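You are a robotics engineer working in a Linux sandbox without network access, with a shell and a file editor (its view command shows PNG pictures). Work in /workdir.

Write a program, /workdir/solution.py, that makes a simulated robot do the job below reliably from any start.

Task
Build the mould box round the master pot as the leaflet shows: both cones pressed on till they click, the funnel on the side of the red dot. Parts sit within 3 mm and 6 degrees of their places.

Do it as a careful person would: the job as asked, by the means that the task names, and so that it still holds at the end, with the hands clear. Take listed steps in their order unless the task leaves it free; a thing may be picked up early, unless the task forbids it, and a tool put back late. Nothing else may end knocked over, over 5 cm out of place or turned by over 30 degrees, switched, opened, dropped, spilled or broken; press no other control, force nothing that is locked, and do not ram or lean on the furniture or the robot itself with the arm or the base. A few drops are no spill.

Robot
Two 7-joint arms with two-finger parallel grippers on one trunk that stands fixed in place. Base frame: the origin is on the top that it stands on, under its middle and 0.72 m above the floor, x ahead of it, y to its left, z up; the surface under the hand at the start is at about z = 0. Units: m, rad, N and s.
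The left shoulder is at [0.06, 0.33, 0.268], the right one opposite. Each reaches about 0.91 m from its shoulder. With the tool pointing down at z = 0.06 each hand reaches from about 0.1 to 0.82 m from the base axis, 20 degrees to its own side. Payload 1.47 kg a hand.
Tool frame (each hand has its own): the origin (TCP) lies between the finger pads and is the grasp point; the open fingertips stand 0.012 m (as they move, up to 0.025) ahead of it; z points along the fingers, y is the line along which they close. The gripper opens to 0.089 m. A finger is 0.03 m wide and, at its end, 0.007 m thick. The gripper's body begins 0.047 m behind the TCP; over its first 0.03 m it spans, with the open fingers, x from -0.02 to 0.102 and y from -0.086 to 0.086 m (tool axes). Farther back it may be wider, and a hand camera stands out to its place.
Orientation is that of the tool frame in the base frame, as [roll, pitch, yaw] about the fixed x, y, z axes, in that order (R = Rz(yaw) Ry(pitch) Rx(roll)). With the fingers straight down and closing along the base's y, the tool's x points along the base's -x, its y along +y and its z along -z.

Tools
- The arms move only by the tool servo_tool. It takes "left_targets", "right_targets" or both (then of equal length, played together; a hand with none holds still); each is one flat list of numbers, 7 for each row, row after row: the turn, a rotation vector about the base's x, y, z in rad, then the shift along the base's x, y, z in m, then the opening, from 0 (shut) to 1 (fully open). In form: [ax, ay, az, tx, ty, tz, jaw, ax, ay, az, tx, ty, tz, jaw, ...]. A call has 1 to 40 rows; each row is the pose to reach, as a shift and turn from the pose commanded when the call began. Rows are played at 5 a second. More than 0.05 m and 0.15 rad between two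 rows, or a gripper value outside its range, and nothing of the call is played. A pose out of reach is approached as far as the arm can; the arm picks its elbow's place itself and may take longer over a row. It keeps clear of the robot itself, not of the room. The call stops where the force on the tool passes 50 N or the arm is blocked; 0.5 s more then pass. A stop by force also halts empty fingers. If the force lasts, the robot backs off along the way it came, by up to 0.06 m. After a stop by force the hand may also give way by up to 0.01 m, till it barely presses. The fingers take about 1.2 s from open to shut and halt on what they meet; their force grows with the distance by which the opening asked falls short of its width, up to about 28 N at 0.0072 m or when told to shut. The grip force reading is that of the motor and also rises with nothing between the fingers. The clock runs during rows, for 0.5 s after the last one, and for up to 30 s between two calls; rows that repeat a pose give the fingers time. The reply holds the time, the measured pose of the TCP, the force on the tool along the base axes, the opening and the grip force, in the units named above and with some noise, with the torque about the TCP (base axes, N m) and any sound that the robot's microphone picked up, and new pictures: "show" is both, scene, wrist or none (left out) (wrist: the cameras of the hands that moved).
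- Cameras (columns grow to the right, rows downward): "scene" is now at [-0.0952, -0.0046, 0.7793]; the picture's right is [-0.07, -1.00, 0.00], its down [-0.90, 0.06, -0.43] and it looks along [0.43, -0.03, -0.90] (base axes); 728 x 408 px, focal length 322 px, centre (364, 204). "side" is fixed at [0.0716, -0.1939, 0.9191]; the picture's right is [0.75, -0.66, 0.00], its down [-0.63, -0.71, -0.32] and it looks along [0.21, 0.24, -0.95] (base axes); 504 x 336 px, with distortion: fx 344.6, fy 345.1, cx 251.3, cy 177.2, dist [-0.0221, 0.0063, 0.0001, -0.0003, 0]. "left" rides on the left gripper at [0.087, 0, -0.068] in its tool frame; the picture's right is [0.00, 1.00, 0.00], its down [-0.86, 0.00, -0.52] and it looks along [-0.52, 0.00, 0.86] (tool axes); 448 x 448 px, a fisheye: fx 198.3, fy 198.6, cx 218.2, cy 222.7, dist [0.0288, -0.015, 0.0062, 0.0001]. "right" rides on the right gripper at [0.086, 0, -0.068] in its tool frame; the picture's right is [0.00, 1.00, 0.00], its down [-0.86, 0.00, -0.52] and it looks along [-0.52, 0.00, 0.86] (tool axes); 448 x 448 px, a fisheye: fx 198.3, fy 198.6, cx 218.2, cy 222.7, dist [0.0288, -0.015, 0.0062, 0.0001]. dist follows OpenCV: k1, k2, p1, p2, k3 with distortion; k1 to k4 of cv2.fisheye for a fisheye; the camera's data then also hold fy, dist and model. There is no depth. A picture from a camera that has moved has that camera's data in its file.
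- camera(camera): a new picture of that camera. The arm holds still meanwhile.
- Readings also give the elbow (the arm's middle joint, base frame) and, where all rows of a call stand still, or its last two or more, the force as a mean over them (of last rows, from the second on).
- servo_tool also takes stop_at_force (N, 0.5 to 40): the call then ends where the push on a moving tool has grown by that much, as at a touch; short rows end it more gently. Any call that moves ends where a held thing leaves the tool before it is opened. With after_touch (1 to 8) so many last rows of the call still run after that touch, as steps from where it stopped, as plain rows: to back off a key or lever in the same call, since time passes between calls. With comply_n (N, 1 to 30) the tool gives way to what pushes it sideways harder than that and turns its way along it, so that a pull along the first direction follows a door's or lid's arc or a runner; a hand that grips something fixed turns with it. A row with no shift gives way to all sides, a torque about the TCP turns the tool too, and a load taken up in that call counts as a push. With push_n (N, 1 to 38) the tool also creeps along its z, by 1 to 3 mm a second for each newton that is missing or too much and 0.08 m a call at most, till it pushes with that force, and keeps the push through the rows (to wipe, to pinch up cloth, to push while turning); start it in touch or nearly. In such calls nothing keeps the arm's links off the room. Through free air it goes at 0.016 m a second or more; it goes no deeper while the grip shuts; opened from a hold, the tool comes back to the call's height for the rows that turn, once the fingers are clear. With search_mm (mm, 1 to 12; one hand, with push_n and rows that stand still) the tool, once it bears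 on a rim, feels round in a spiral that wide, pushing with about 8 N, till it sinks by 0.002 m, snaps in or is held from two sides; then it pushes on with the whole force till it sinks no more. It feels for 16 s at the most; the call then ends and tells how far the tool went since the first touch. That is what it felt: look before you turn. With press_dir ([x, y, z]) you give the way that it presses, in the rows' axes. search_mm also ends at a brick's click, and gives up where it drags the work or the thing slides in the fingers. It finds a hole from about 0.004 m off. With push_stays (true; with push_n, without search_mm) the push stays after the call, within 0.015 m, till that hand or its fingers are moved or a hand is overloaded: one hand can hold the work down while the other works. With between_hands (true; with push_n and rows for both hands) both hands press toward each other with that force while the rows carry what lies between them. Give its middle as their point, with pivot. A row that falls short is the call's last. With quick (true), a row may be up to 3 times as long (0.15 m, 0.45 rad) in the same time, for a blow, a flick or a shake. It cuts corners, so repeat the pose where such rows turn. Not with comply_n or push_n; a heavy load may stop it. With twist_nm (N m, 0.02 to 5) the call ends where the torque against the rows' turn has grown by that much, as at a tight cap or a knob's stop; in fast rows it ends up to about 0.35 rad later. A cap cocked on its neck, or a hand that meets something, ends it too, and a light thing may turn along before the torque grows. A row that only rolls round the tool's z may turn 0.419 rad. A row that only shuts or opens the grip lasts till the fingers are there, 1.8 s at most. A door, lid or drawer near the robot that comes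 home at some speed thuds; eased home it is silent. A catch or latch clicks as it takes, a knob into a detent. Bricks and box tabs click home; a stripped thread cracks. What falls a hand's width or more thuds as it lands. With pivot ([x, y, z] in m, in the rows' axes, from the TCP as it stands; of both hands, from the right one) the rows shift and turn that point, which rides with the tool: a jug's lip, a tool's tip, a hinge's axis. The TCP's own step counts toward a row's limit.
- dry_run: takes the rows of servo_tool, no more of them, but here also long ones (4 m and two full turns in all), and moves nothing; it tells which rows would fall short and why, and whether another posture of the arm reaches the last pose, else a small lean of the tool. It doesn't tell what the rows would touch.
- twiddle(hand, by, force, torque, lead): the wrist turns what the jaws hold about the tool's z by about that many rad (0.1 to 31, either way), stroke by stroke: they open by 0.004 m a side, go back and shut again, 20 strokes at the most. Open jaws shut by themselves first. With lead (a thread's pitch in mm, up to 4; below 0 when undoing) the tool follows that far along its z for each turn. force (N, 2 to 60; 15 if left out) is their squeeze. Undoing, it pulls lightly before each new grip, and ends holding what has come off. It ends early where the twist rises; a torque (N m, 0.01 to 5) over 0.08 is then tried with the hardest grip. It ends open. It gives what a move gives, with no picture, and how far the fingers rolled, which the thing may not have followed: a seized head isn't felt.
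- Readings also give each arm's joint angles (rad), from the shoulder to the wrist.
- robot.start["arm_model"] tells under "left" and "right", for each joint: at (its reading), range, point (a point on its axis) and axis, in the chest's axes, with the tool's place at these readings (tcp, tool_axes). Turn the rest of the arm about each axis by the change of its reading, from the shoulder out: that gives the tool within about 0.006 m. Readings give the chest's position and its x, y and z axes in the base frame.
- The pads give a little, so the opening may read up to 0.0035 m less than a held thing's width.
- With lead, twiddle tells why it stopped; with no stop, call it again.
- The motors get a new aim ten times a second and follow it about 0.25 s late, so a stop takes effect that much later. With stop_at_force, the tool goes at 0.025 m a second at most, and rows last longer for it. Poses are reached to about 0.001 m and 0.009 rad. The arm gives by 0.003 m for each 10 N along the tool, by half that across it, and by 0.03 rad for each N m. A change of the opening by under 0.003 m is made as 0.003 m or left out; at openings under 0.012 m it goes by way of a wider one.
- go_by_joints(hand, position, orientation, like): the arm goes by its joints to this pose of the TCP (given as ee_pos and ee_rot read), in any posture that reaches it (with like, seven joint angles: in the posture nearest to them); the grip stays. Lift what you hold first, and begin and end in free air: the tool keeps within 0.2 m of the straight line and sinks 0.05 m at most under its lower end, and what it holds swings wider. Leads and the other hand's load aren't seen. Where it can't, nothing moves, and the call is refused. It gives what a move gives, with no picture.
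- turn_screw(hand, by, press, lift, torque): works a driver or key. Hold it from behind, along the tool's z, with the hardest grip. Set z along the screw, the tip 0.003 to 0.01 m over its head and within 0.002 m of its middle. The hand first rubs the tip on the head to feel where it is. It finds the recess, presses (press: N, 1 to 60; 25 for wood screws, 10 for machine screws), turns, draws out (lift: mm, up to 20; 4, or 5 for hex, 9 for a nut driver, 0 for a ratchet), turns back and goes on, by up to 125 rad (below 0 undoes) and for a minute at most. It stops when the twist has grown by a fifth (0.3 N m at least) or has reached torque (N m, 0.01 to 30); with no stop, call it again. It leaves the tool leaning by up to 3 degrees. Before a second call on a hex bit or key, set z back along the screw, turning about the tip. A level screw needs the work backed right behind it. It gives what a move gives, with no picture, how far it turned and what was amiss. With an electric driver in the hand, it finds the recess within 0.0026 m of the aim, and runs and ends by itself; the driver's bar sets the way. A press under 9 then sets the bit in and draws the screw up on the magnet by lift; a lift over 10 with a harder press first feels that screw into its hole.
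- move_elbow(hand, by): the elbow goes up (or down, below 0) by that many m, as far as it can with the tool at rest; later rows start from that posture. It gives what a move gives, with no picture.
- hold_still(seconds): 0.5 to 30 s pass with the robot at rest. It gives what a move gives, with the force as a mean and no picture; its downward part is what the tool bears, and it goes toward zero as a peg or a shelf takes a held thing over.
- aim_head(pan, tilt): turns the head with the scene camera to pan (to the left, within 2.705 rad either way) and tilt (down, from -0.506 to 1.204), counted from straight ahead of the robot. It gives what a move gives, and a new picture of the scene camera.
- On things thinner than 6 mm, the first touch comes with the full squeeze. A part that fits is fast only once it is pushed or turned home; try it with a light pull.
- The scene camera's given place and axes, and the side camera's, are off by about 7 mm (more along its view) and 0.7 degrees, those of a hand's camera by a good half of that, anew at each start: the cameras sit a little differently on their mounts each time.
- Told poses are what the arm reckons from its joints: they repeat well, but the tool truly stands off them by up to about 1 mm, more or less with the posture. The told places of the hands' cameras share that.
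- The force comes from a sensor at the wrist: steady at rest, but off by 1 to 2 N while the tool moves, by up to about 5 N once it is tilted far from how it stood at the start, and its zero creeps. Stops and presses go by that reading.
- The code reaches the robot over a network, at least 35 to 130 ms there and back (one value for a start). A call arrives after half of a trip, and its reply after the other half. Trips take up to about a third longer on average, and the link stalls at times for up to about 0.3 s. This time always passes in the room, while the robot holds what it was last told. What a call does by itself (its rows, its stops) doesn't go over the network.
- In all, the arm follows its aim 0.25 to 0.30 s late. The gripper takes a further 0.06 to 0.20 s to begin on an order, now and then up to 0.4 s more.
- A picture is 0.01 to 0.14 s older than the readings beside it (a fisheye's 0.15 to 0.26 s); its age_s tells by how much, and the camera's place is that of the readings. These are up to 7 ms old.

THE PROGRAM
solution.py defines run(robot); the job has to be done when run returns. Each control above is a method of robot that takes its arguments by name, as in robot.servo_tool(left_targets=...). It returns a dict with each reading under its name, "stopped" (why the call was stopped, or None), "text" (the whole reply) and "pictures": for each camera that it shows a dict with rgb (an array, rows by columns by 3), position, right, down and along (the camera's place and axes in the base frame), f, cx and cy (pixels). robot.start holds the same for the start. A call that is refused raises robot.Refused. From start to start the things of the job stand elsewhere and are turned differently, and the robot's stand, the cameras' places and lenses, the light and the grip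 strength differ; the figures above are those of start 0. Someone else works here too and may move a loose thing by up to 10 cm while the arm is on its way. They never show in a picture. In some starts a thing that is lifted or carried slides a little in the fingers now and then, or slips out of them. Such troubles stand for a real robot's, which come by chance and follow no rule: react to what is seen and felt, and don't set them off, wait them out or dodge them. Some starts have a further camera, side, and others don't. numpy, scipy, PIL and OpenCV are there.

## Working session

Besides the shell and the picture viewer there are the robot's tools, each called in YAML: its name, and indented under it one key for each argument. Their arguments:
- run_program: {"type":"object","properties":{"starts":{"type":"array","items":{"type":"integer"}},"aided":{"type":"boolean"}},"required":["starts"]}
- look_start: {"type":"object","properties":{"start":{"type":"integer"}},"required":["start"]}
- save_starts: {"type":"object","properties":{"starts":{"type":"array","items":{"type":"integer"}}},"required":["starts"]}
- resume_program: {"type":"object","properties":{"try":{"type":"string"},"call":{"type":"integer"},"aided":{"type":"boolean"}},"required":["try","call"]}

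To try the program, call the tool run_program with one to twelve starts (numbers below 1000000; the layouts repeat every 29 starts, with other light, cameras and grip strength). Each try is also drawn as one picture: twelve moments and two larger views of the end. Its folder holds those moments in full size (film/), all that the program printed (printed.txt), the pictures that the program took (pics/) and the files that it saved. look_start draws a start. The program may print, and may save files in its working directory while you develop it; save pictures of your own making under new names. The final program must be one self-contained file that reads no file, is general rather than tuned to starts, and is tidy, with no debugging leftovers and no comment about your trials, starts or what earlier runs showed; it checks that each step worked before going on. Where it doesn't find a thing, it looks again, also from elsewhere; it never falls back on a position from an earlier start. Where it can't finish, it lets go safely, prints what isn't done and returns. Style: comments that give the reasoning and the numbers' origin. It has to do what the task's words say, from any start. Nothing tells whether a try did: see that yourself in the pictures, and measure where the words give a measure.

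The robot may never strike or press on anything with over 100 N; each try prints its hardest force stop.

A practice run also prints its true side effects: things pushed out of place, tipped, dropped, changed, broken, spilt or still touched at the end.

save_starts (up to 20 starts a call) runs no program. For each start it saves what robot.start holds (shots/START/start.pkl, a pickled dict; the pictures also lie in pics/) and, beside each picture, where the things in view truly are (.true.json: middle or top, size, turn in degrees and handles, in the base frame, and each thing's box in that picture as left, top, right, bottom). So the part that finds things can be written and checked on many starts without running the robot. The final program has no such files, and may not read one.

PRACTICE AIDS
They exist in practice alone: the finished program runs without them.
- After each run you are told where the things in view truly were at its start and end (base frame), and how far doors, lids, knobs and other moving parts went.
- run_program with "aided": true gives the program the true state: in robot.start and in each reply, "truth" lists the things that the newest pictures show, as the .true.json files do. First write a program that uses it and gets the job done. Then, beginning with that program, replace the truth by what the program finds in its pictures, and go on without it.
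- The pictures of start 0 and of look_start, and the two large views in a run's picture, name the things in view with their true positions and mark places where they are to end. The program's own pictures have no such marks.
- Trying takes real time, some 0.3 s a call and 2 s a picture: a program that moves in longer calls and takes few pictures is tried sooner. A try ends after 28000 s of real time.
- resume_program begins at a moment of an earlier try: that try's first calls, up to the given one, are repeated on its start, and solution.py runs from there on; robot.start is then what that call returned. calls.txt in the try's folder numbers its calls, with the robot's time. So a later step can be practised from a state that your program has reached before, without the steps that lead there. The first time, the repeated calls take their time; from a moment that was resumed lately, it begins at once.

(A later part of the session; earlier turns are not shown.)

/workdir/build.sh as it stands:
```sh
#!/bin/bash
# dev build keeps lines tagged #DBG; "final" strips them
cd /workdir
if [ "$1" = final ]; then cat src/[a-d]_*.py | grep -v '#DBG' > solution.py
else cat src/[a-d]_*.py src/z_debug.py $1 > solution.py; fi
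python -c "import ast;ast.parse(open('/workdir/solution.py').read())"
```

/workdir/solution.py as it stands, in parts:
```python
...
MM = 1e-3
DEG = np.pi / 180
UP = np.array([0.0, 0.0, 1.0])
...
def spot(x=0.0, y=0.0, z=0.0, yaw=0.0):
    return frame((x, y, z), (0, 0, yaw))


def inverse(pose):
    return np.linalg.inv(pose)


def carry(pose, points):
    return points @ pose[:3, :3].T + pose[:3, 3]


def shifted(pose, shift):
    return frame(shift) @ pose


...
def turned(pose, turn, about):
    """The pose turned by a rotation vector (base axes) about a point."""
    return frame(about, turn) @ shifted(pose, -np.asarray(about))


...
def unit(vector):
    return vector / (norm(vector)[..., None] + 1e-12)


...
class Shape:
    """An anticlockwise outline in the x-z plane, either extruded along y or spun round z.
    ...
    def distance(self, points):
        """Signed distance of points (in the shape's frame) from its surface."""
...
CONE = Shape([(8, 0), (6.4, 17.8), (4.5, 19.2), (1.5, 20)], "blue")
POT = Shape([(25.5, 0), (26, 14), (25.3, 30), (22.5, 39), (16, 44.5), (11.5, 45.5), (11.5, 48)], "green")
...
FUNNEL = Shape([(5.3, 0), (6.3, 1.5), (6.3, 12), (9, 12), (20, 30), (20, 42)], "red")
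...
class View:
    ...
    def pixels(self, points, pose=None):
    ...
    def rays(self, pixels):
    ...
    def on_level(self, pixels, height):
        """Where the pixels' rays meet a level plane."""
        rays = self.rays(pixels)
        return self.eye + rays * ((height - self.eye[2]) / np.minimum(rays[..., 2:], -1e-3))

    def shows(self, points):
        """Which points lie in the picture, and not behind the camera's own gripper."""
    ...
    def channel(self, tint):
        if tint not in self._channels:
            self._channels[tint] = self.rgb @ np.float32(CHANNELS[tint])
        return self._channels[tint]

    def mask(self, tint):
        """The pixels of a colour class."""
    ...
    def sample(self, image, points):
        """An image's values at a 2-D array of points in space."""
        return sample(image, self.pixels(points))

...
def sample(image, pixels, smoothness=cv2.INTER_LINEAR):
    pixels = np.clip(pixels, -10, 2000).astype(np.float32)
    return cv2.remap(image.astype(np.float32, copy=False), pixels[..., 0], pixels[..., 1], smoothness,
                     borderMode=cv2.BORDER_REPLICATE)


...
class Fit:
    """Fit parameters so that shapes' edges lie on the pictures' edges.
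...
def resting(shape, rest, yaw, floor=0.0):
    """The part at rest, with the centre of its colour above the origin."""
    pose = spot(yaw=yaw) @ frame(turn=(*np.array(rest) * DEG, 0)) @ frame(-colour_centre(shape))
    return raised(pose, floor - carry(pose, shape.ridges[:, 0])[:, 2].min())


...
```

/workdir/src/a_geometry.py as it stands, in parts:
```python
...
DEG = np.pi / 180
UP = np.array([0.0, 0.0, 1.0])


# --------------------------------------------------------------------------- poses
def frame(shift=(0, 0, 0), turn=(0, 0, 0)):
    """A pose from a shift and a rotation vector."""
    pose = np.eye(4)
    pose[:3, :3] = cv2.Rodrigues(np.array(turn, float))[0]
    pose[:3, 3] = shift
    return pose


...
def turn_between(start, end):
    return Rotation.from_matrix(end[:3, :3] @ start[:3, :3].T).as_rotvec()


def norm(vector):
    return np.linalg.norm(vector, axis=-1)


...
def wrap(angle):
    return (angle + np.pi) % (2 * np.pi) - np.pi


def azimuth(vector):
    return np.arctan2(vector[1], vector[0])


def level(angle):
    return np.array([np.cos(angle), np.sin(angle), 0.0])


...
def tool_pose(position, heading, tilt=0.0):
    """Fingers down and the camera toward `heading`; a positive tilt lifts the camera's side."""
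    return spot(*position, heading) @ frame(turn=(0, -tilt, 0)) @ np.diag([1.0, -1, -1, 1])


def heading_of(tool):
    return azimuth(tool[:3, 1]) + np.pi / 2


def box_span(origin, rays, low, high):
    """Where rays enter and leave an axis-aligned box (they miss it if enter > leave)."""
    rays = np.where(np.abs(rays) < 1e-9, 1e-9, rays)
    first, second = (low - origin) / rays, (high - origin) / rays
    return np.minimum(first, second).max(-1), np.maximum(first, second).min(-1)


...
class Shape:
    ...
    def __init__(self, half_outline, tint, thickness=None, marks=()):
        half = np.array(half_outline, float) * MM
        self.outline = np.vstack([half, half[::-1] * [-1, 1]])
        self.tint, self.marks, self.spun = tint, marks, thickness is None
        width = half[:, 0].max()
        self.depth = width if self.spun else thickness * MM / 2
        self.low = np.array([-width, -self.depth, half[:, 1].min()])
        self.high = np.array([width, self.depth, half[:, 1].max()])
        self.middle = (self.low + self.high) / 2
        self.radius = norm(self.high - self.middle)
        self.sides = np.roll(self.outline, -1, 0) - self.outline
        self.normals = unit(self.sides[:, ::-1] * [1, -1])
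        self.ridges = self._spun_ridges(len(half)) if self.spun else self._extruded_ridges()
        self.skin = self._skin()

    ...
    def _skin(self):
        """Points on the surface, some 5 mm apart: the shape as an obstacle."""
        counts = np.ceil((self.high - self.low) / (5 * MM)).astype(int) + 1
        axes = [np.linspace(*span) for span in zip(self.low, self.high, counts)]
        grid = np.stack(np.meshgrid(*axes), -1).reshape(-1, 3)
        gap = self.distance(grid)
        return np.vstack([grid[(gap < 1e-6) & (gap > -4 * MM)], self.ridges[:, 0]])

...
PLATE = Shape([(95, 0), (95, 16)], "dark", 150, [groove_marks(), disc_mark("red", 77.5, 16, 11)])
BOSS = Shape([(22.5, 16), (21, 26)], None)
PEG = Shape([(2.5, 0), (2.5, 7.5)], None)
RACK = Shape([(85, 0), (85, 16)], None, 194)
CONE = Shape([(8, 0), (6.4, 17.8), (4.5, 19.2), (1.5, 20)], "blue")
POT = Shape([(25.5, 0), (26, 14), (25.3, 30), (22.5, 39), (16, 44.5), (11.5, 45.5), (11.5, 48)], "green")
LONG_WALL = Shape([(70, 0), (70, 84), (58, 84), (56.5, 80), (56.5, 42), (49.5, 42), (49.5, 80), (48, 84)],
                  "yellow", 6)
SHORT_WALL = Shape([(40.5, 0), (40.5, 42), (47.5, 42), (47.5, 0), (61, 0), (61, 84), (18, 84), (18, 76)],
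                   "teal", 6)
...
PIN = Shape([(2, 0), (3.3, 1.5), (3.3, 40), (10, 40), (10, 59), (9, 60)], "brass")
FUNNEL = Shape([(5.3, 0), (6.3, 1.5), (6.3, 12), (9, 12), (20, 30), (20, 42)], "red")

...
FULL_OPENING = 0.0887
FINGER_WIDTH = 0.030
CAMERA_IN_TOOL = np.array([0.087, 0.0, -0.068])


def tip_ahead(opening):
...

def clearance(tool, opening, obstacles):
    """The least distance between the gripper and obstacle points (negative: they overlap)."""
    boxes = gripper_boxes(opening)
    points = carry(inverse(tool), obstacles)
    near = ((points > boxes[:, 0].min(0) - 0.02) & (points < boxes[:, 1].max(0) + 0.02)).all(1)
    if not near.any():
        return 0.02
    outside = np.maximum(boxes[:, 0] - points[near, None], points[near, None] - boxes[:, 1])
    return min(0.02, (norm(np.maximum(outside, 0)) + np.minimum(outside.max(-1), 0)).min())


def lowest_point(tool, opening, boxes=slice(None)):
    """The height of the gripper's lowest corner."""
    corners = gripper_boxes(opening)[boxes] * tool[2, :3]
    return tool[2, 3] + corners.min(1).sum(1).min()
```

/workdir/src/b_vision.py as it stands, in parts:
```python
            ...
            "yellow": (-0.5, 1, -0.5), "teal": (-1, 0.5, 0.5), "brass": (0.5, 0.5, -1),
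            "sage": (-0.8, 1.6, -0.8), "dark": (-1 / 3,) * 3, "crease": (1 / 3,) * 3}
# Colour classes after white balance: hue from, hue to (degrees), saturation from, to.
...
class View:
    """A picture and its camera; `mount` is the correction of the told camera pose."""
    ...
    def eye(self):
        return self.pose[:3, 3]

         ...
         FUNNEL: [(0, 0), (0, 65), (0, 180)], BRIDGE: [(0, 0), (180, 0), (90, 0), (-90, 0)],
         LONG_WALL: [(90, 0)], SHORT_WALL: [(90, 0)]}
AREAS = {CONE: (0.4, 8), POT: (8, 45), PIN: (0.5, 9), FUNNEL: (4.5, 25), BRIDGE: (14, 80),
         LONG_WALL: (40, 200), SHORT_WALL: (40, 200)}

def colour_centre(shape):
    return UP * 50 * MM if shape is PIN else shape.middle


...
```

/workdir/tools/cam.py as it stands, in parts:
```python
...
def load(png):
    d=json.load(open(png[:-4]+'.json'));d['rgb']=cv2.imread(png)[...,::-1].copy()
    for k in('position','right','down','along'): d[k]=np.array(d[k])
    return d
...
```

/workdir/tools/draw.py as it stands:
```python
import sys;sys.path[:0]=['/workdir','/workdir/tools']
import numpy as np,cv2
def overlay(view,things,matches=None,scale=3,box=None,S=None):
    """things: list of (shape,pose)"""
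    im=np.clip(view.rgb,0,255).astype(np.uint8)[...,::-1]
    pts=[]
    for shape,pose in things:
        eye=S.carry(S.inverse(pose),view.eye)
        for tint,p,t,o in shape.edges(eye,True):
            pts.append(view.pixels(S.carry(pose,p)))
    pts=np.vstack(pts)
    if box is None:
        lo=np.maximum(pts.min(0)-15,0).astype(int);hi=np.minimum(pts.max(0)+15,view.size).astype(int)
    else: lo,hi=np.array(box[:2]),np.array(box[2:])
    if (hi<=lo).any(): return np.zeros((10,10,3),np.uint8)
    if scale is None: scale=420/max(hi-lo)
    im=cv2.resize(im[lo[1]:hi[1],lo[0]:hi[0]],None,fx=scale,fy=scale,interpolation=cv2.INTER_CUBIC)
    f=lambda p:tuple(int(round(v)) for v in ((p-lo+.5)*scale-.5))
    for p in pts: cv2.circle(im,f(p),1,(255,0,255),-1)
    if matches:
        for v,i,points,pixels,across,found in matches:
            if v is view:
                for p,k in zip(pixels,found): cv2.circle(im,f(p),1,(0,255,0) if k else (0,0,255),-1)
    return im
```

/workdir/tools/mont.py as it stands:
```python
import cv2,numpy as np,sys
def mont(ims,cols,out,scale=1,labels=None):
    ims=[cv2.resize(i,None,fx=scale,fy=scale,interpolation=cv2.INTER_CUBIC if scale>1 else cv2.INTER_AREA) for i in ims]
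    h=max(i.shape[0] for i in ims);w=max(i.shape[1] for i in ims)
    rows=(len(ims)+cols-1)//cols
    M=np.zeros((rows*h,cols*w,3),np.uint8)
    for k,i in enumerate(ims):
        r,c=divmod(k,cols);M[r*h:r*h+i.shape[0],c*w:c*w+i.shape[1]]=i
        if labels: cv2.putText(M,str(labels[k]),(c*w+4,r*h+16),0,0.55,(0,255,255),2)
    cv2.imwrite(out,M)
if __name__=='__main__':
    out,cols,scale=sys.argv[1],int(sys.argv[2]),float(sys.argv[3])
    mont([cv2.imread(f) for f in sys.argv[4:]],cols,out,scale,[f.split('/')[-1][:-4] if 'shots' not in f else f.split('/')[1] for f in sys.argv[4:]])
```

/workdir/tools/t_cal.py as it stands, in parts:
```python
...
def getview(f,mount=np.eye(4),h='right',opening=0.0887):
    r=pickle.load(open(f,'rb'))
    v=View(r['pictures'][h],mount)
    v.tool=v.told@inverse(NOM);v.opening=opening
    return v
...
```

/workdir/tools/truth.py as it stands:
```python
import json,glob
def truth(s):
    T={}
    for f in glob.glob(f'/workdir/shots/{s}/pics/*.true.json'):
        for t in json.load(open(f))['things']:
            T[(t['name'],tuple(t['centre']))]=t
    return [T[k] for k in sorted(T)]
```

View /workdir/view/a.png

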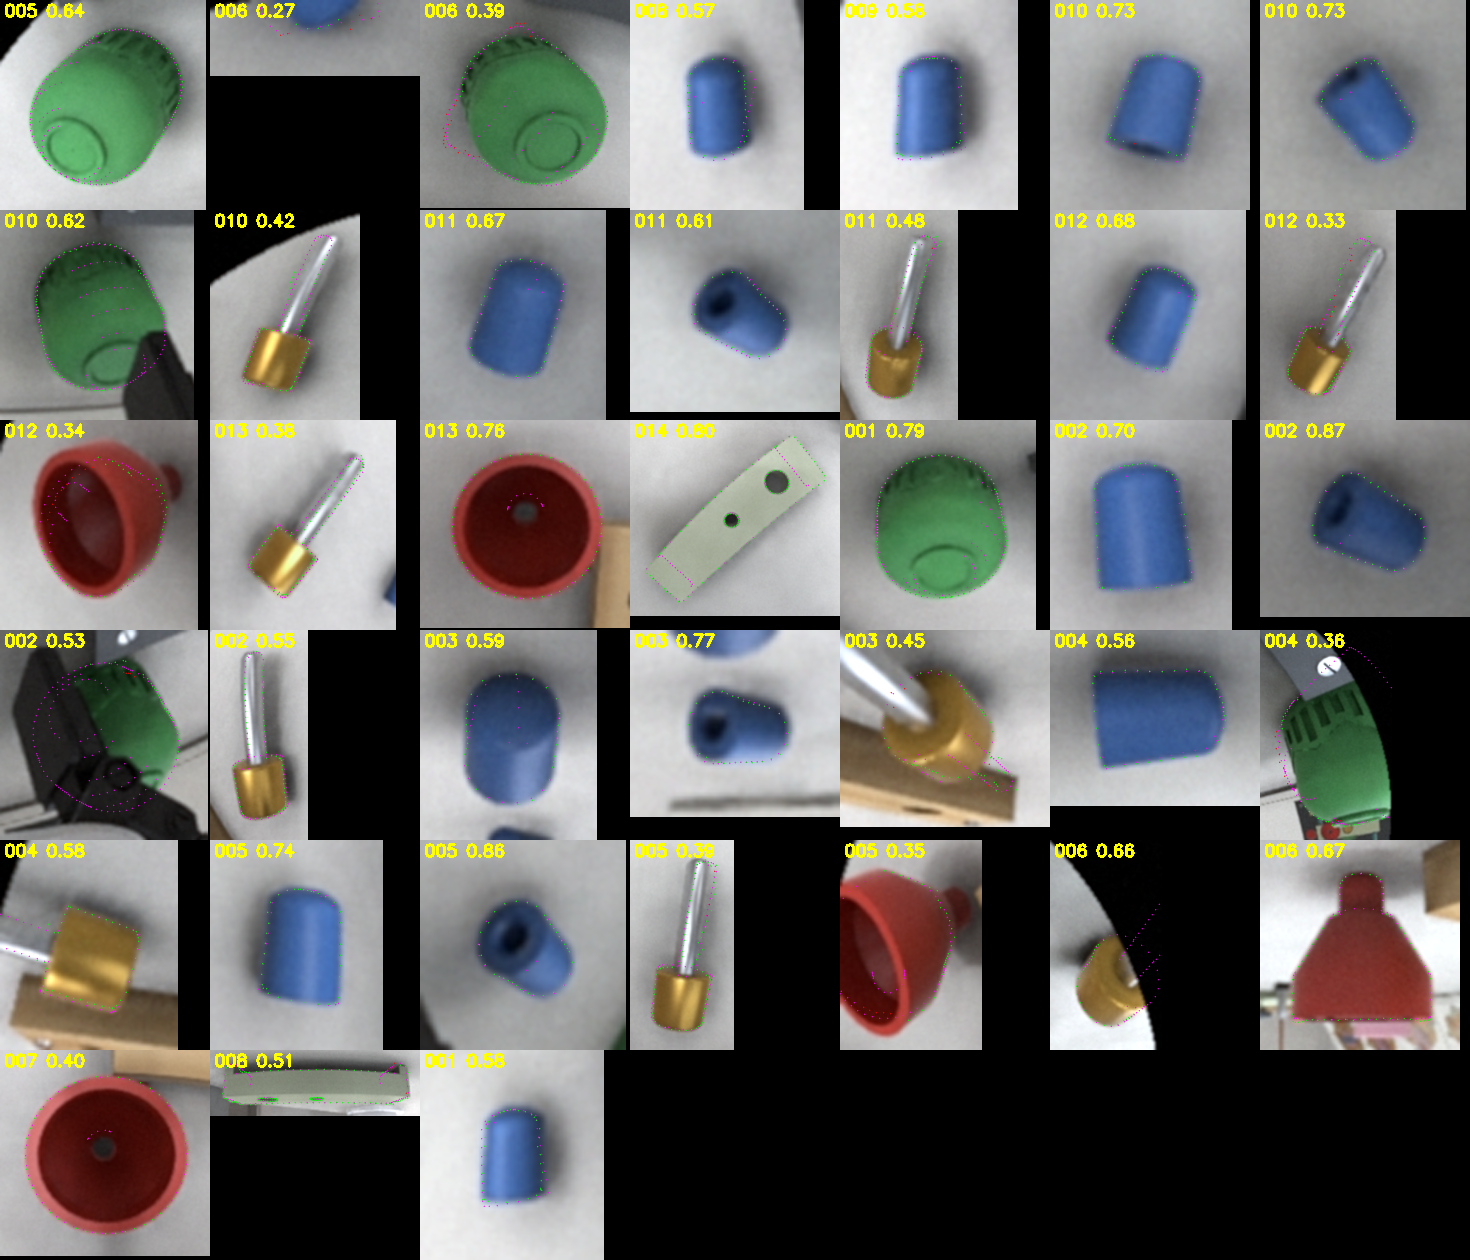

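```bash
cd /workdir && cat > tools/t_prof.py <<'EOF'
import sys,time,pickle,glob;sys.path[:0]=['/workdir','/workdir/tools']
import solution as S
from solution import *
from draw import overlay
from mont import mont
from t_det import getview,mount,plate
from scipy.optimize import least_squares
from scipy.spatial import ConvexHull
def V(r,k): return getview(glob.glob(f'runs/00{r}_start0/shot_{k:03d}_right.pkl')[0],mount)
def contour(v,shape,pose):
    # subpixel silhouette points: half-height crossing along normals of the mask contour
    m=v.mask(shape.tint).astype(np.uint8);m=cv2.morphologyEx(m,cv2.MORPH_CLOSE,np.ones((5,5),np.uint8))
    n,l=cv2.connectedComponents(m);c=v.pixels(carry(pose,shape.middle)).astype(int)
    ys,xs=np.nonzero(l);k=np.argmin((xs-c[0])**2+(ys-c[1])**2);m=(l==l[ys[k],xs[k]]).astype(np.uint8)
    C=max(cv2.findContours(m,cv2.RETR_EXTERNAL,cv2.CHAIN_APPROX_NONE)[0],key=len)[:,0].astype(float)
    C=gaussian_filter1d(C,2,axis=0,mode='wrap');t=unit(np.roll(C,-1,0)-np.roll(C,1,0));nn=t[:,::-1]*[-1,1]
    if ((C-C.mean(0))*nn).sum()<0: nn=-nn
    st=np.arange(-4,4.01,.1);p=sample(v.channel(shape.tint),C[:,None]+st[:,None]*nn[:,None],cv2.INTER_CUBIC)
    g=gaussian_filter1d(p,7,axis=1,order=1);k=g[:,10:-10].argmin(1)+10
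    P=C+st[k][:,None]*nn
    P=P[::2];return P[v.shows(v.on_level(P,0.01))]
def mind(v,half,pose,P):
    # signed distance (mm) of rays from the spun outline
    sh=Shape.__new__(Shape);h=np.array(half)*MM;sh.outline=np.vstack([h,h[::-1]*[-1,1]]);sh.sides=np.roll(sh.outline,-1,0)-sh.outline;sh.spun=True
    r=v.rays(P);mid=carry(pose,np.array([0,0,h[:,1].mean()]));d=(r@(mid-v.eye))[:,None]+np.linspace(-.035,.035,141)
    return sh.distance(carry(inverse(pose),v.eye+d[...,None]*r[:,None])).min(1)*1000
def fit(shape,views,poses,half,free,lying=False):
    half=np.array(half,float);P=[contour(v,shape,p) for v,p in zip(views,poses)]
    def un(x):
        h=half.copy()
        for k,(i,j) in enumerate(free): h[i,j]+=x[k]
        return h
    n=len(free)
    def ps(x,i): 
        q=x[n+2+3*i:n+5+3*i];return shifted(turned(poses[i],UP*q[2]*DEG*lying,poses[i][:3,3]),np.r_[q[:2]+x[n:n+2],0]*MM)
    def res(x): return np.concatenate([mind(v,un(x),ps(x,i),P[i]) for i,v in enumerate(views)]+[x[:n]*.1,x[n+2:]*(.1 if lying else 1.)])
    r=least_squares(res,np.zeros(n+2+3*len(views)),loss='cauchy',f_scale=.3,diff_step=None,x_scale=1,max_nfev=25)
    print(np.round(un(r.x),1).tolist(),np.median(abs(r.fun)),np.round(r.x[n:],1))
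    sh=Shape(un(r.x),shape.tint)
    return [overlay(v,[(sh,ps(r.x,i))],None,None,S=S) for i,v in enumerate(views)]
ims=[]
vs=[V(4,5),V(7,1),V(6,2),V(6,3),V(6,4),V(4,6)]
half=[(25.5,0),(26,8),(26,16),(25.5,24),(24.5,32),(22.5,39),(18,44),(11.5,45.5),(11.5,48)]
ims+=fit(POT,vs,[spot(.456,-.091)]*6,half,[(i,0) for i in range(7)]+[(8,0)])
vs=[V(4,13),V(7,6),V(7,7),V(4,12)]
half=[(6.3,0),(6.3,12),(9,12),(20,30),(20,42)]
ims+=fit(FUNNEL,vs,[spot(.2545,-.3125)]*4,half,[(0,0),(1,0),(1,1),(2,0),(2,1),(3,0),(3,1),(4,0)])
def cone(x,y,yaw):
    p=resting(CONE,(0,95),yaw*DEG);return shifted(p,(x,y,0))
vs=[V(7,2),V(7,2),V(7,4),V(7,5),V(7,5),V(4,11),V(4,10),V(4,10)]
a,b=cone(.3095,-.1348,166),cone(.392,-.148,33)
half=[(8,0),(6.5,17),(5.4,19),(3,20)]
ims+=fit(CONE,vs,[a,b,b,a,b,a,a,b],half,[(0,0),(1,0),(2,0),(3,0),(3,1)],True)
mont(ims,6,'view/a.png',.6)
EOF
time python tools/t_prof.py
```

```text
[ 1.96 -4.11 -1.19 -2.17 -4.16 -9.16 -4.1   2.67  5.96] [ 0.33789444 -0.00195787  0.        ] 0.6742405270582374
[[25.0, 0.0], [25.5, 8.0], [25.3, 16.0], [25.2, 24.0], [25.4, 32.0], [23.1, 39.0], [17.7, 44.0], [11.5, 45.5], [11.3, 48.0]] 0.17369885943265936 [-0.4 -0.3 -0.5  0.2 -0.   0.1  0.3 -0.   0.1 -0.5 -0.  -0.1 -0.2  0.
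  0.5 -0.6  0.  -0.1  0.7  0. ]
[[6.2, 0.0], [6.9, 12.3], [9.8, 12.9], [19.7, 29.4], [20.1, 42.0]] 0.08080265885506004 [-0.1 -0.3 -0.   0.9 -0.   1.8 -2.5  0.   0.1 -0.   0.  -0.5 -2.9  0. ]
[[7.8, 0.0], [6.9, 17.0], [5.0, 19.0], [2.4, 20.0]] 0.1083662336238465 [ 0.2 -0.1  0.1  0.1 -0.1  0.5 -0.5 -0.   0.4 -2.3  3.2  0.6  1.4 -1.3
  1.   1.1 -1.3 -0.7 -0.2 -0.  -0.7  0.2 -1.  -1.1 -0.3  0.2]
real	1m16.597s
user	1m17.770s
sys	0m4.491s
```

View /workdir/view/a.png

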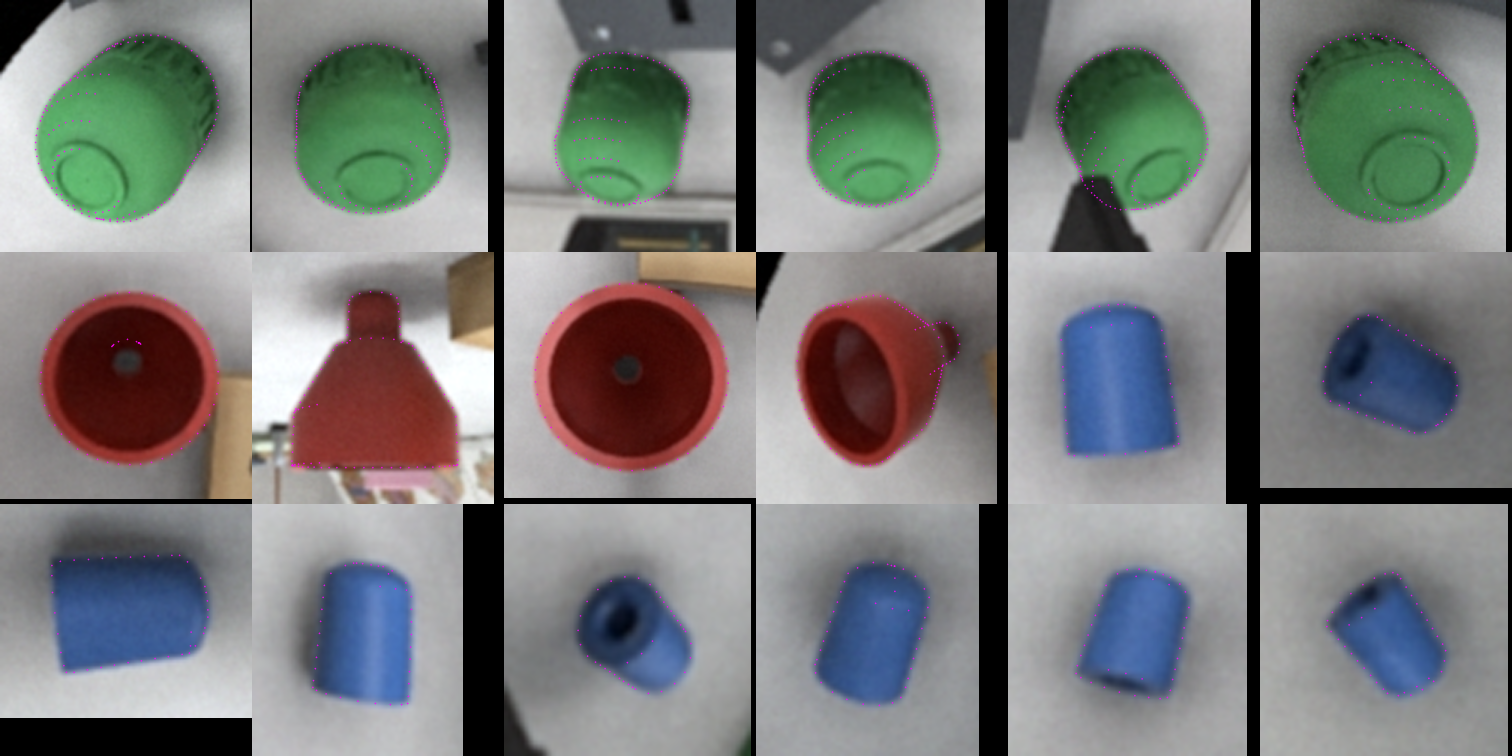

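```bash
cd /workdir && python - <<'EOF'
s=open('src/a_geometry.py').read()
s=s.replace('CONE = Shape([(8, 0), (6.4, 17.8), (4.5, 19.2), (1.5, 20)], "blue")','CONE = Shape([(7.9, 0), (6.7, 17.2), (5, 19), (2.4, 20)], "blue")')
s=s.replace('POT = Shape([(25.5, 0), (26, 14), (25.3, 30), (22.5, 39), (16, 44.5), (11.5, 45.5), (11.5, 48)], "green")','POT = Shape([(25.3, 0), (25.3, 32), (23.1, 39), (17.7, 44), (11.5, 45.5), (11.5, 48)], "green")')
s=s.replace('FUNNEL = Shape([(5.3, 0), (6.3, 1.5), (6.3, 12), (9, 12), (20, 30), (20, 42)], "red")','FUNNEL = Shape([(5.3, 0), (6.4, 1.5), (6.4, 12), (9.3, 12), (20, 29.5), (20, 42)], "red")')
open('src/a_geometry.py','w').write(s)
EOF
./build.sh; cat > tools/t_lens.py <<'EOF'
import sys,time,pickle,glob;sys.path[:0]=['/workdir','/workdir/tools']
from solution import *
from t_cal import getview
from scipy.optimize import least_squares
fs=sorted(glob.glob('runs/006_start0/shot_*right.pkl'))+[glob.glob(f'runs/005_start0/shot_{k:03d}_right.pkl')[0] for k in (16,17,18,19,20,21)]+[glob.glob(f'runs/004_start0/shot_{k:03d}_right.pkl')[0] for k in (7,8,9,10,11)]
V=[getview(f) for f in fs]
guess=spot(.342,0,0,-np.pi/2)
F=Fit(V,lambda x:[(PLATE,guess@spot(x[0],x[1],0,x[2]))],[.02,.02,.1,.006,.006,.008,.01,.01,.01],[12,8,5,3,2,2],others=[(BOSS,guess)],lens=lambda x:frame(x[3:6],x[6:9]))
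print(np.round(F.x*1000,2),F.merit)
f0=V[0].focal.copy();c0=V[0].centre.copy();b0=V[0].bend.copy()
names='px py yaw mx my mz rx ry rz dz tx ty f cx cy k1 fy sx sy'.split()
def res(x,per=None):
    out=[]
    P=guess@frame((x[0],x[1],x[9]),(x[10],x[11],x[2]))
    for j,(v,i,pts,pix,ac,found) in enumerate(F.matches):
        v.focal=f0*(1+x[12])*[1,1+x[16]];v.centre=c0+x[13:15]*200;v.bend=b0+[x[15],0,0,0]
        T=v.told@frame(x[3:6],x[6:9])
        if per is not None: T=T@frame(per[j,:3],per[j,3:])
        out.append(((v.pixels(carry(P,pts*[1+x[17],1+x[18],1]),T)-pix)*ac).sum(1)[found])
    return np.concatenate(out)
x0=np.r_[F.x,np.zeros(10)];n=len(F.matches)
for free in ([],[9],[12],[9,12],[12,13,14],[12,13,14,15,16],[9,12,13,14,15,16],[12,13,14,15,16,17,18]):
    idx=list(range(9))+free
    def g(y):
        x=x0.copy();x[idx]=y[:len(idx)];per=y[len(idx):].reshape(n,6)
        return np.r_[res(x,per),(per/[.0005,.0005,.0005,.003,.003,.003]).ravel()*.6]
    r=least_squares(g,np.r_[x0[idx],np.zeros(6*n)],loss='soft_l1',f_scale=.3,x_scale=1e-3,max_nfev=12)
    per=r.x[len(idx):].reshape(n,6)
    print(round(r.cost,1),round(np.median(abs(r.fun)),3),{names[i]:round(float(v)*1000,1) for i,v in zip(idx,r.x)},np.round(per.std(0)*1000,2))
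EOF
time python tools/t_lens.py
```

```text
[ 1.93 -4.11 -1.05 -2.25 -4.14 -9.09 -3.8   2.96  6.13] 0.5656235175449902
83.5 0.119 {'px': 1.5, 'py': -4.0, 'yaw': -1.8, 'mx': -2.0, 'my': -5.1, 'mz': -9.2, 'rx': -9.2, 'ry': 2.6, 'rz': 6.6} [0.34 0.51 0.34 2.21 1.83 1.28]
83.5 0.119 {'px': 1.5, 'py': -4.1, 'yaw': -1.8, 'mx': -2.0, 'my': -5.1, 'mz': -9.3, 'rx': -9.2, 'ry': 2.6, 'rz': 6.6, 'dz': 0.0} [0.34 0.51 0.34 2.22 1.83 1.28]
82.3 0.116 {'px': 1.5, 'py': -4.0, 'yaw': -1.6, 'mx': -2.0, 'my': -5.1, 'mz': -8.7, 'rx': -9.1, 'ry': 2.4, 'rz': 6.3, 'f': -3.3} [0.34 0.49 0.32 2.21 1.69 1.25]
82.3 0.116 {'px': 1.5, 'py': -4.0, 'yaw': -1.7, 'mx': -2.0, 'my': -5.2, 'mz': -8.5, 'rx': -9.0, 'ry': 2.4, 'rz': 6.4, 'dz': -0.2, 'f': -3.3} [0.35 0.49 0.33 2.19 1.69 1.25]
81.8 0.116 {'px': 1.6, 'py': -4.0, 'yaw': -1.8, 'mx': -2.0, 'my': -5.2, 'mz': -8.6, 'rx': -6.6, 'ry': 1.6, 'rz': 6.3, 'f': -3.6, 'cx': -0.8, 'cy': -3.0} [0.35 0.48 0.32 2.25 1.68 1.24]
80.9 0.114 {'px': 1.6, 'py': -4.0, 'yaw': -1.8, 'mx': -2.0, 'my': -5.2, 'mz': -8.7, 'rx': -5.3, 'ry': 1.5, 'rz': 6.3, 'f': -2.8, 'cx': -0.8, 'cy': -4.5, 'k1': -0.9, 'fy': -0.5} [0.35 0.47 0.3  2.22 1.69 1.3 ]
80.9 0.114 {'px': 1.6, 'py': -4.0, 'yaw': -1.9, 'mx': -2.0, 'my': -5.4, 'mz': -8.3, 'rx': -5.3, 'ry': 1.5, 'rz': 6.3, 'dz': -0.4, 'f': -2.9, 'cx': -0.8, 'cy': -4.5, 'k1': -0.8, 'fy': -0.5} [0.35 0.47 0.3  2.19 1.68 1.3 ]
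80.9 0.114 {'px': 1.6, 'py': -4.0, 'yaw': -1.9, 'mx': -2.0, 'my': -5.2, 'mz': -8.7, 'rx': -5.2, 'ry': 1.4, 'rz': 6.3, 'f': -3.0, 'cx': -0.9, 'cy': -4.5, 'k1': -0.8, 'fy': -0.3, 'sx': 0.6, 'sy': 0.3} [0.35 0.48 0.3  2.2  1.68 1.29]
real	0m22.346s
user	0m35.733s
sys	0m0.216s
```

```bash
cd /workdir && python - <<'EOF'
import pickle,numpy as np
d=pickle.load(open('shots/0/start.pkl','rb'))
print([k for k in d])
for h in('left','right'):
    m=d['arm_model'][h]
    print(h,type(m))
    if isinstance(m,dict):
        for k,v in m.items():
            if isinstance(v,list) and isinstance(v[0],dict):
                for j in v: print('  ',j)
            else: print(k,v)
for s in range(0,29,3):
    d=pickle.load(open(f'shots/{s}/start.pkl','rb'))
    print(s,d['left_ee_pos'],d['left_ee_rot'],d['left_joint angles'][-1],d['right_ee_pos'],d['right_ee_rot'],d['right_joint angles'][-1],list(d['pictures']),d['head pan, tilt'] if 'head pan, tilt' in d else '')
EOF
grep -A1 -B0 '^\[' runs/006_start0/printed.txt | grep '^\['
```

```text
['stopped', 'text', 'time_s', 'left_ee_pos', 'left_ee_rot', 'left_force', 'left_ft_torque', 'left_opening', 'left_grip_force', 'left_joint angles', 'left_elbow', 'right_ee_pos', 'right_ee_rot', 'right_force', 'right_ft_torque', 'right_opening', 'right_grip_force', 'right_joint angles', 'right_elbow', 'chest position', 'chest axes', 'head pan, tilt', 'pictures', 'arm_model']
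left <class 'dict'>
at [1.05226, -0.36896, -0.38362, 2.16019, -0.14102, 1.32854, -2.41536]
range [[-3.05433, 3.05433], [-2.02458, 2.05949], [-3.05433, 3.05433], [-0.05236, 3.15905], [-3.05433, 3.05433], [-1.65806, 3.10669], [-3.05433, 3.05433]]
point [[0.06, 0.33, 0.0], [0.06, 0.33, 0.0], [0.0076, 0.4218, 0.2733], [0.0472, 0.3921, 0.2909], [0.3168, 0.1672, 0.283], [0.3168, 0.1672, 0.283], [0.3737, 0.1169, 0.1859]]
axis [[0.0, 0.0, -1.0], [0.8686, 0.4956, 0.0], [0.1787, -0.3132, -0.9327], [0.6324, 0.7628, -0.135], [-0.7259, 0.6444, 0.2406], [0.6641, 0.7476, 0.0015], [-0.0005, -0.0016, 1.0]]
slides [False, False, False, False, False, False, False]
tcp [0.3737, 0.1171, 0.0361]
tool_axes [[-1.0, 0.0002, -0.0005], [0.0002, 1.0, 0.0016], [0.0005, 0.0016, -1.0]]
right <class 'dict'>
at [1.45264, -0.32446, -0.87703, 2.05268, -0.25796, 1.31074, -2.47174]
range [[-3.05433, 3.05433], [-2.02458, 2.05949], [-3.05433, 3.05433], [-0.05236, 3.15905], [-3.05433, 3.05433], [-1.65806, 3.10669], [-3.05433, 3.05433]]
point [[0.06, -0.33, 0.0], [0.06, -0.33, 0.0], [0.049, -0.4227, 0.2778], [0.0928, -0.3959, 0.2885], [0.3796, -0.1939, 0.2723], [0.3796, -0.1939, 0.2723], [0.4391, -0.1469, 0.1751]]
axis [[0.0, 0.0, 1.0], [-0.993, 0.118, 0.0], [-0.0376, -0.3165, 0.9479], [-0.549, 0.7991, 0.245], [0.7573, 0.5997, -0.2587], [-0.6211, 0.7837, -0.0014], [-0.0004, -0.0021, -1.0]]
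slides [False, False, False, False, False, False, False]
tcp [0.4391, -0.1472, 0.0253]
tool_axes [[-1.0, -0.0003, 0.0004], [-0.0003, 1.0, -0.0021], [-0.0004, -0.0021, -1.0]]
0 [0.3737, 0.1171, 0.3042] [3.14, 0.0, -3.141] -2.416 [0.4391, -0.1469, 0.2933] [-3.14, 0.0, 3.141] -2.471 ['scene', 'right', 'left', 'side'] [-0.072, 1.122]
3 [0.3295, 0.4462, 0.3535] [-3.142, 0.0, -3.141] 2.525 [0.3896, 0.0418, 0.3332] [-3.14, 0.002, -3.14] -2.293 ['scene', 'right', 'left', 'side'] [0.101, 1.121]
6 [0.4319, 0.4028, 0.3271] [-3.141, 0.0, -3.142] 2.737 [0.3903, 0.0368, 0.3169] [3.141, 0.0, 3.141] -2.3 ['scene', 'right', 'left', 'side'] [0.131, 1.079]
9 [0.3955, 0.2406, 0.2984] [-3.142, 0.0, 3.141] -2.747 [0.4357, -0.155, 0.26] [3.14, 0.0, -3.141] -2.461 ['scene', 'right', 'left', 'side'] [-0.073, 1.094]
12 [0.3848, 0.256, 0.2965] [3.14, 0.001, -3.14] -2.335 [0.5376, -0.0802, 0.2749] [3.141, 0.0, 3.142] -2.569 ['scene', 'right', 'left', 'side'] [0.126, 1.075]
15 [0.4138, 0.4883, 0.2862] [-3.141, -0.002, 3.142] 2.499 [0.3861, 0.0672, 0.3302] [3.14, 0.001, 3.141] -2.25 ['scene', 'right', 'left', 'side'] [0.101, 1.173]
18 [0.3751, 0.3269, 0.3343] [3.141, 0.0, -3.14] -2.616 [0.4995, -0.0593, 0.3534] [3.142, 0.0, -3.141] -2.539 ['scene', 'right', 'left', 'side'] [-0.089, 1.089]
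21 [0.4129, 0.4339, 0.2506] [3.142, 0.0, -3.141] 2.779 [0.4611, -0.0365, 0.255] [-3.142, 0.0, -3.141] -2.496 ['scene', 'right', 'left', 'side'] [-0.227, 1.148]
24 [0.4341, 0.1595, 0.2611] [3.142, 0.0, -3.141] -2.667 [0.4173, -0.1997, 0.2689] [3.14, 0.0, -3.14] -2.416 ['scene', 'right', 'left', 'side'] [-0.061, 1.094]
27 [0.4065, 0.4773, 0.2688] [-3.141, 0.0, 3.142] 2.686 [0.3902, 0.0397, 0.331] [3.142, 0.0, 3.14] -2.295 ['scene', 'right', 'left', 'side'] [0.264, 1.152]
[1.534, 0.326, -0.761, 2.231, 0.346, 0.703, -2.611]
[1.932, -0.056, -1.023, 2.459, -0.613, 0.578, -1.74]
[1.918, 0.086, -1.173, 2.334, 0.113, 0.775, -1.681]
[1.88, -0.099, -1.1, 2.459, -0.131, 0.733, -0.691]
[1.859, 0.037, -0.995, 2.532, 0.058, 0.59, -0.024]
[2.046, 0.152, -1.086, 2.464, 0.234, 0.618, 0.77]
[2.7, 0.264, -1.538, 2.679, -0.503, 0.316, 1.655]
[2.128, 0.188, -1.171, 2.314, 0.25, 0.768, 1.536]
[2.129, -0.185, -1.227, 2.276, -0.216, 0.937, 1.038]
```

```bash
cd /workdir && python - <<'EOF'
s=open('src/a_geometry.py').read()
a=s.index("def heading_of(tool):");b=s.index("def box_span")
s=s[:a]+'''def between(start, end, share):
    pose = frame(turn=turn_between(start, end) * share) @ start
    pose[:3, 3] = start[:3, 3] + (end[:3, 3] - start[:3, 3]) * share
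    return pose


def apart(first, second):
    """The distance and the angle between two poses."""
    return np.array([norm(first[:3, 3] - second[:3, 3]), norm(turn_between(first, second))])


'''+s[b:]
s=s.replace('''    return spot(*position, heading) @ frame(turn=(0, -tilt, 0)) @ np.diag([1.0, -1, -1, 1])''','''    return spot(*position, heading) @ frame(turn=(0, -tilt, 0)) @ FINGERS_DOWN''')
s=s.replace('''UP = np.array([0.0, 0.0, 1.0])
''','''UP = np.array([0.0, 0.0, 1.0])
FINGERS_DOWN = np.diag([1.0, -1, -1, 1])
''')
s=s.replace('''        """Points on the surface, some 5 mm apart: the shape as an obstacle."""
        counts = np.ceil((self.high - self.low) / (5 * MM)).astype(int) + 1
''','''        """Points on the surface, 5 mm apart (10 on large things): the shape as an obstacle."""
        pitch = 5 * MM if self.radius < 0.125 else 10 * MM
        counts = np.ceil((self.high - self.low) / pitch).astype(int) + 1
''').replace("(gap > -4 * MM)","(gap > -0.8 * pitch)")
a=s.index("def clearance(");b=s.index("def lowest_point")
s=s[:a]+'''def clearance(pose, boxes, obstacles):
    """The least distance of obstacle points from boxes (negative: inside), up to AMPLE."""
    points = carry(inverse(pose), obstacles)
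    near = ((points > boxes[:, 0].min(0) - AMPLE) & (points < boxes[:, 1].max(0) + AMPLE)).all(1)
    outside = np.maximum(boxes[:, 0] - points[near, None], points[near, None] - boxes[:, 1])
    return (norm(np.maximum(outside, 0)) + np.minimum(outside.max(-1), 0)).min(initial=AMPLE)


def lowest_point(pose, boxes):
    """The height of the boxes' lowest corner."""
    return pose[2, 3] + (boxes * pose[2, :3]).min(1).sum(1).min()
'''
s=s.replace('''CAMERA_IN_TOOL = np.array([0.087, 0.0, -0.068])
''','''CAMERA_IN_TOOL = np.array([0.087, 0.0, -0.068])
AMPLE = 0.02        # more clearance than this makes no difference
''')
s=s.replace('''RACK = Shape([(85, 0), (85, 16)], None, 194)
''','''RACK = Shape([(85, 0), (85, 16)], "wood", 194)
HOLDER = Shape([(55, 0), (55, 19)], "wood", 30)
COLUMN = Shape([(50, 0), (50, 400)], None)      # the trunk, or an arm's pedestal
''')
s=s.replace('''        self.middle = (self.low + self.high) / 2
''','''        self.box = np.array([[self.low, self.high]])
        self.middle = (self.low + self.high) / 2
''')
open('src/a_geometry.py','w').write(s)
s=open('src/b_vision.py').read()
s=s.replace('''"sage": (-0.8, 1.6, -0.8), "dark"''','''"sage": (-0.8, 1.6, -0.8), "wood": (0.7, 0, -0.7),
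            "dark"''')
s=s.replace('''         LONG_WALL: [(90, 0)], SHORT_WALL: [(90, 0)]}''','''         LONG_WALL: [(90, 0)], SHORT_WALL: [(90, 0)], HOLDER: [(0, 0)]}''')
s=s.replace('''         LONG_WALL: (40, 200), SHORT_WALL: (40, 200)}''','''         LONG_WALL: (40, 200), SHORT_WALL: (40, 200), HOLDER: (10, 70)}''')
s=s.replace('''    return UP * 50 * MM if shape is PIN else shape.middle''','''    return UP * {PIN: 50 * MM, FUNNEL: 28 * MM}.get(shape, shape.middle[2])''')
open('src/b_vision.py','w').write(s)
EOF
cat > src/c_arm.py <<'EOF'


# --------------------------------------------------------------------------- the arms

class Trouble(Exception):
    """Something did not go as planned; the message says what."""


class Link:
    """The robot and its latest readings."""

    def __init__(self, robot):
        self.robot, self.readings = robot, dict(robot.start)

    def call(self, control, **arguments):
        try:
            reply = getattr(self.robot, control)(**arguments)
        except self.robot.Refused as refusal:
            raise Trouble(f"{control} was refused ({refusal})") from refusal
        if control != "dry_run":
            self.readings.update(reply)
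        trace_call(self, control, arguments, reply)  #DBG
        return reply

    def picture(self, camera):
        return self.call("camera", camera=camera)["pictures"][camera]


ROW_SHIFT, ROW_TURN, MOST_ROWS = 0.04, 0.125, 40     # a row may make 0.05 m and 0.15 rad at most
WRIST_BEHIND = 0.247                                 # from the TCP to the wrist's pitch joint


def line(start, end, shift=ROW_SHIFT, turn=ROW_TURN):
    """Poses from just after `start` to `end`, a row apart."""
    count = max(1, int(np.ceil((apart(start, end) / (shift, turn)).max())))
    return [between(start, end, (k + 1) / count) for k in range(count)]


class Arm:
    """One arm, moved by absolute poses, with its fingers and its camera."""

    def __init__(self, link, name):
        self.link, self.name = link, name
        self.side = 1 if name == "left" else -1
        self.shoulder = np.array([0.06, 0.33 * self.side, 0.268])
        # Parked, the hand is beside the work, above everything on the table, and out of the
        # scene camera's way.
        self.park = tool_pose((0.22, 0.65 * self.side, 0.34), 1.1 * self.side)
        self.mount = np.eye(4)
        self.jaw = 1.0
        self.load = None        # (shape, its pose in the tool frame) while a part is held

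    def reading(self, key):
        return np.array(self.link.readings[f"{self.name}_{key}"], float)

    @property
    def pose(self):
        return frame(self.reading("ee_pos"), Rotation.from_euler("xyz", self.reading("ee_rot")).as_rotvec())

    @property
    def opening(self):
        return float(self.reading("opening"))

    def rows(self, base, path):
        """The servo's flat list; turns beyond half a turn carry on without a jump."""
        rows, last = [], np.zeros(3)
        for pose in path:
            turn = turn_between(base, pose)
            last = min(turn, turn - 2 * np.pi * unit(turn), key=lambda choice: norm(choice - last))
            rows += [*last, *(pose[:3, 3] - base[:3, 3]), self.jaw]
        return {f"{self.name}_targets": [float(number) for number in rows]}

    def play(self, path, **options):
        """Follow poses that are a row apart; returns the last reply."""
        base = self.pose
        while True:
            count = sum(1 for _ in itertools.takewhile(lambda pose: apart(base, pose)[1] < 2.8, path[:MOST_ROWS]))
            reply = self.link.call("servo_tool", **self.rows(base, path[:count]), **options)
            if reply["stopped"] or count == len(path):
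                return reply
            base, path = path[count - 1], path[count:]

    def follow(self, path):
        """Move through free air, where any stop is a mishap."""
        stopped = self.play(path)["stopped"]
        if stopped or apart(self.pose, path[-1])[0] > 0.01:
            raise Trouble(f"the {self.name} arm did not get there ({stopped})")

    def move(self, target, shift=ROW_SHIFT):
        self.follow(line(self.pose, target, shift))

    def settle(self, target):
        """Friction leaves the arm up to a millimetre off, as its readings show: make that up."""
        for _ in range(3):
            if (apart(self.pose, target) < (0.3 * MM, 0.003)).all():
                break
            self.move(target)

    def feel(self, target, force, shift=3 * MM):
        """Move slowly till the target or a touch; tells whether it touched."""
        return bool(self.play(line(self.pose, target, shift), stop_at_force=force)["stopped"])

    def grip(self, opening):
        self.jaw = float(np.clip(opening / FULL_OPENING, 0, 1))
        self.play([self.pose] * 2)

    def look(self):
        """A picture from this hand; it waits a moment, as pictures are up to 0.26 s old."""
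        self.play([self.pose])
        return View(self.link.picture(self.name), self.mount, self.pose, self.opening)

    def reaches(self, path):
        """Ask the robot whether it could follow a path from where it stands."""
        stride = len(path) // MOST_ROWS + 1
        reply = self.link.call("dry_run", **self.rows(self.pose, path[::-stride][::-1]))
        return "every row is in reach" in reply["text"]

    def polar(self, tool):
        """A tool pose as radius and bearing from the shoulder, height, roll, and two leans.

        The roll is the heading less the bearing.  It is about what the last joint has to
        give, so a move that changes it evenly never winds that joint past its stop.
        """
        offset, fingers = tool[:3, 3] - self.shoulder, tool[:3, 2]
        lean = unit(np.cross(fingers, UP)) * np.arccos(np.clip(-fingers[2], -1, 1))
        heading = azimuth((frame(turn=-lean) @ tool)[:3, 0])
        roll = wrap(heading - azimuth(offset))
        if abs(roll) > 2.4 and apart(tool, self.pose)[0] < 0.4 and np.allclose(tool[:3, :3], self.pose[:3, :3]):
            joint = self.side * self.reading("joint angles")[6]
            roll = joint + wrap(roll - joint)
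        return np.array([norm(offset[:2]), azimuth(offset), tool[2, 3], roll, *carry(spot(yaw=-heading), lean)[:2]])

    def swing(self, start, end):
        """Poses a row apart on an arc round the shoulder."""
        first, last = self.polar(start), self.polar(end)
        poses = []
        for radius, bearing, height, roll, *lean in np.linspace(first, last, 60):
            position = self.shoulder * (1, 1, 0) + radius * level(bearing) + UP * height
            poses.append(spot(*position, bearing + roll) @ frame(turn=(*lean, 0)) @ FINGERS_DOWN)
        rows = np.cumsum([0] + [(apart(*pair) / (ROW_SHIFT, ROW_TURN)).max() for pair in zip(poses, poses[1:])])
        marks = np.interp(np.linspace(0, rows[-1], int(rows[-1]) + 2)[1:], rows, np.arange(60))
        return [between(poses[int(mark)], poses[min(int(mark) + 1, 59)], mark % 1) for mark in marks]

    def strain(self, tool):
        """How awkward a pose is, judged by its wrist: 0 is easy, from 3 on it is hardly reached."""
        wrist = carry(tool, -UP * WRIST_BEHIND) - self.shoulder
        roll = wrap(azimuth(tool[:3, 1]) + np.pi / 2 - azimuth(wrist))
        inward = -tool[:2, 2] @ unit(wrist[:2])
        excess = [(norm(wrist) - 0.62) / 0.03, (0.24 - norm(wrist[:2])) / 0.04, (abs(roll) - 2.2) / 0.25,
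                  (inward - 0.3) / 0.15, (0.17 - norm((wrist + self.shoulder)[:2])) / 0.03]
        return np.maximum(excess, 0).sum()
EOF
```

```text
(no output)
```

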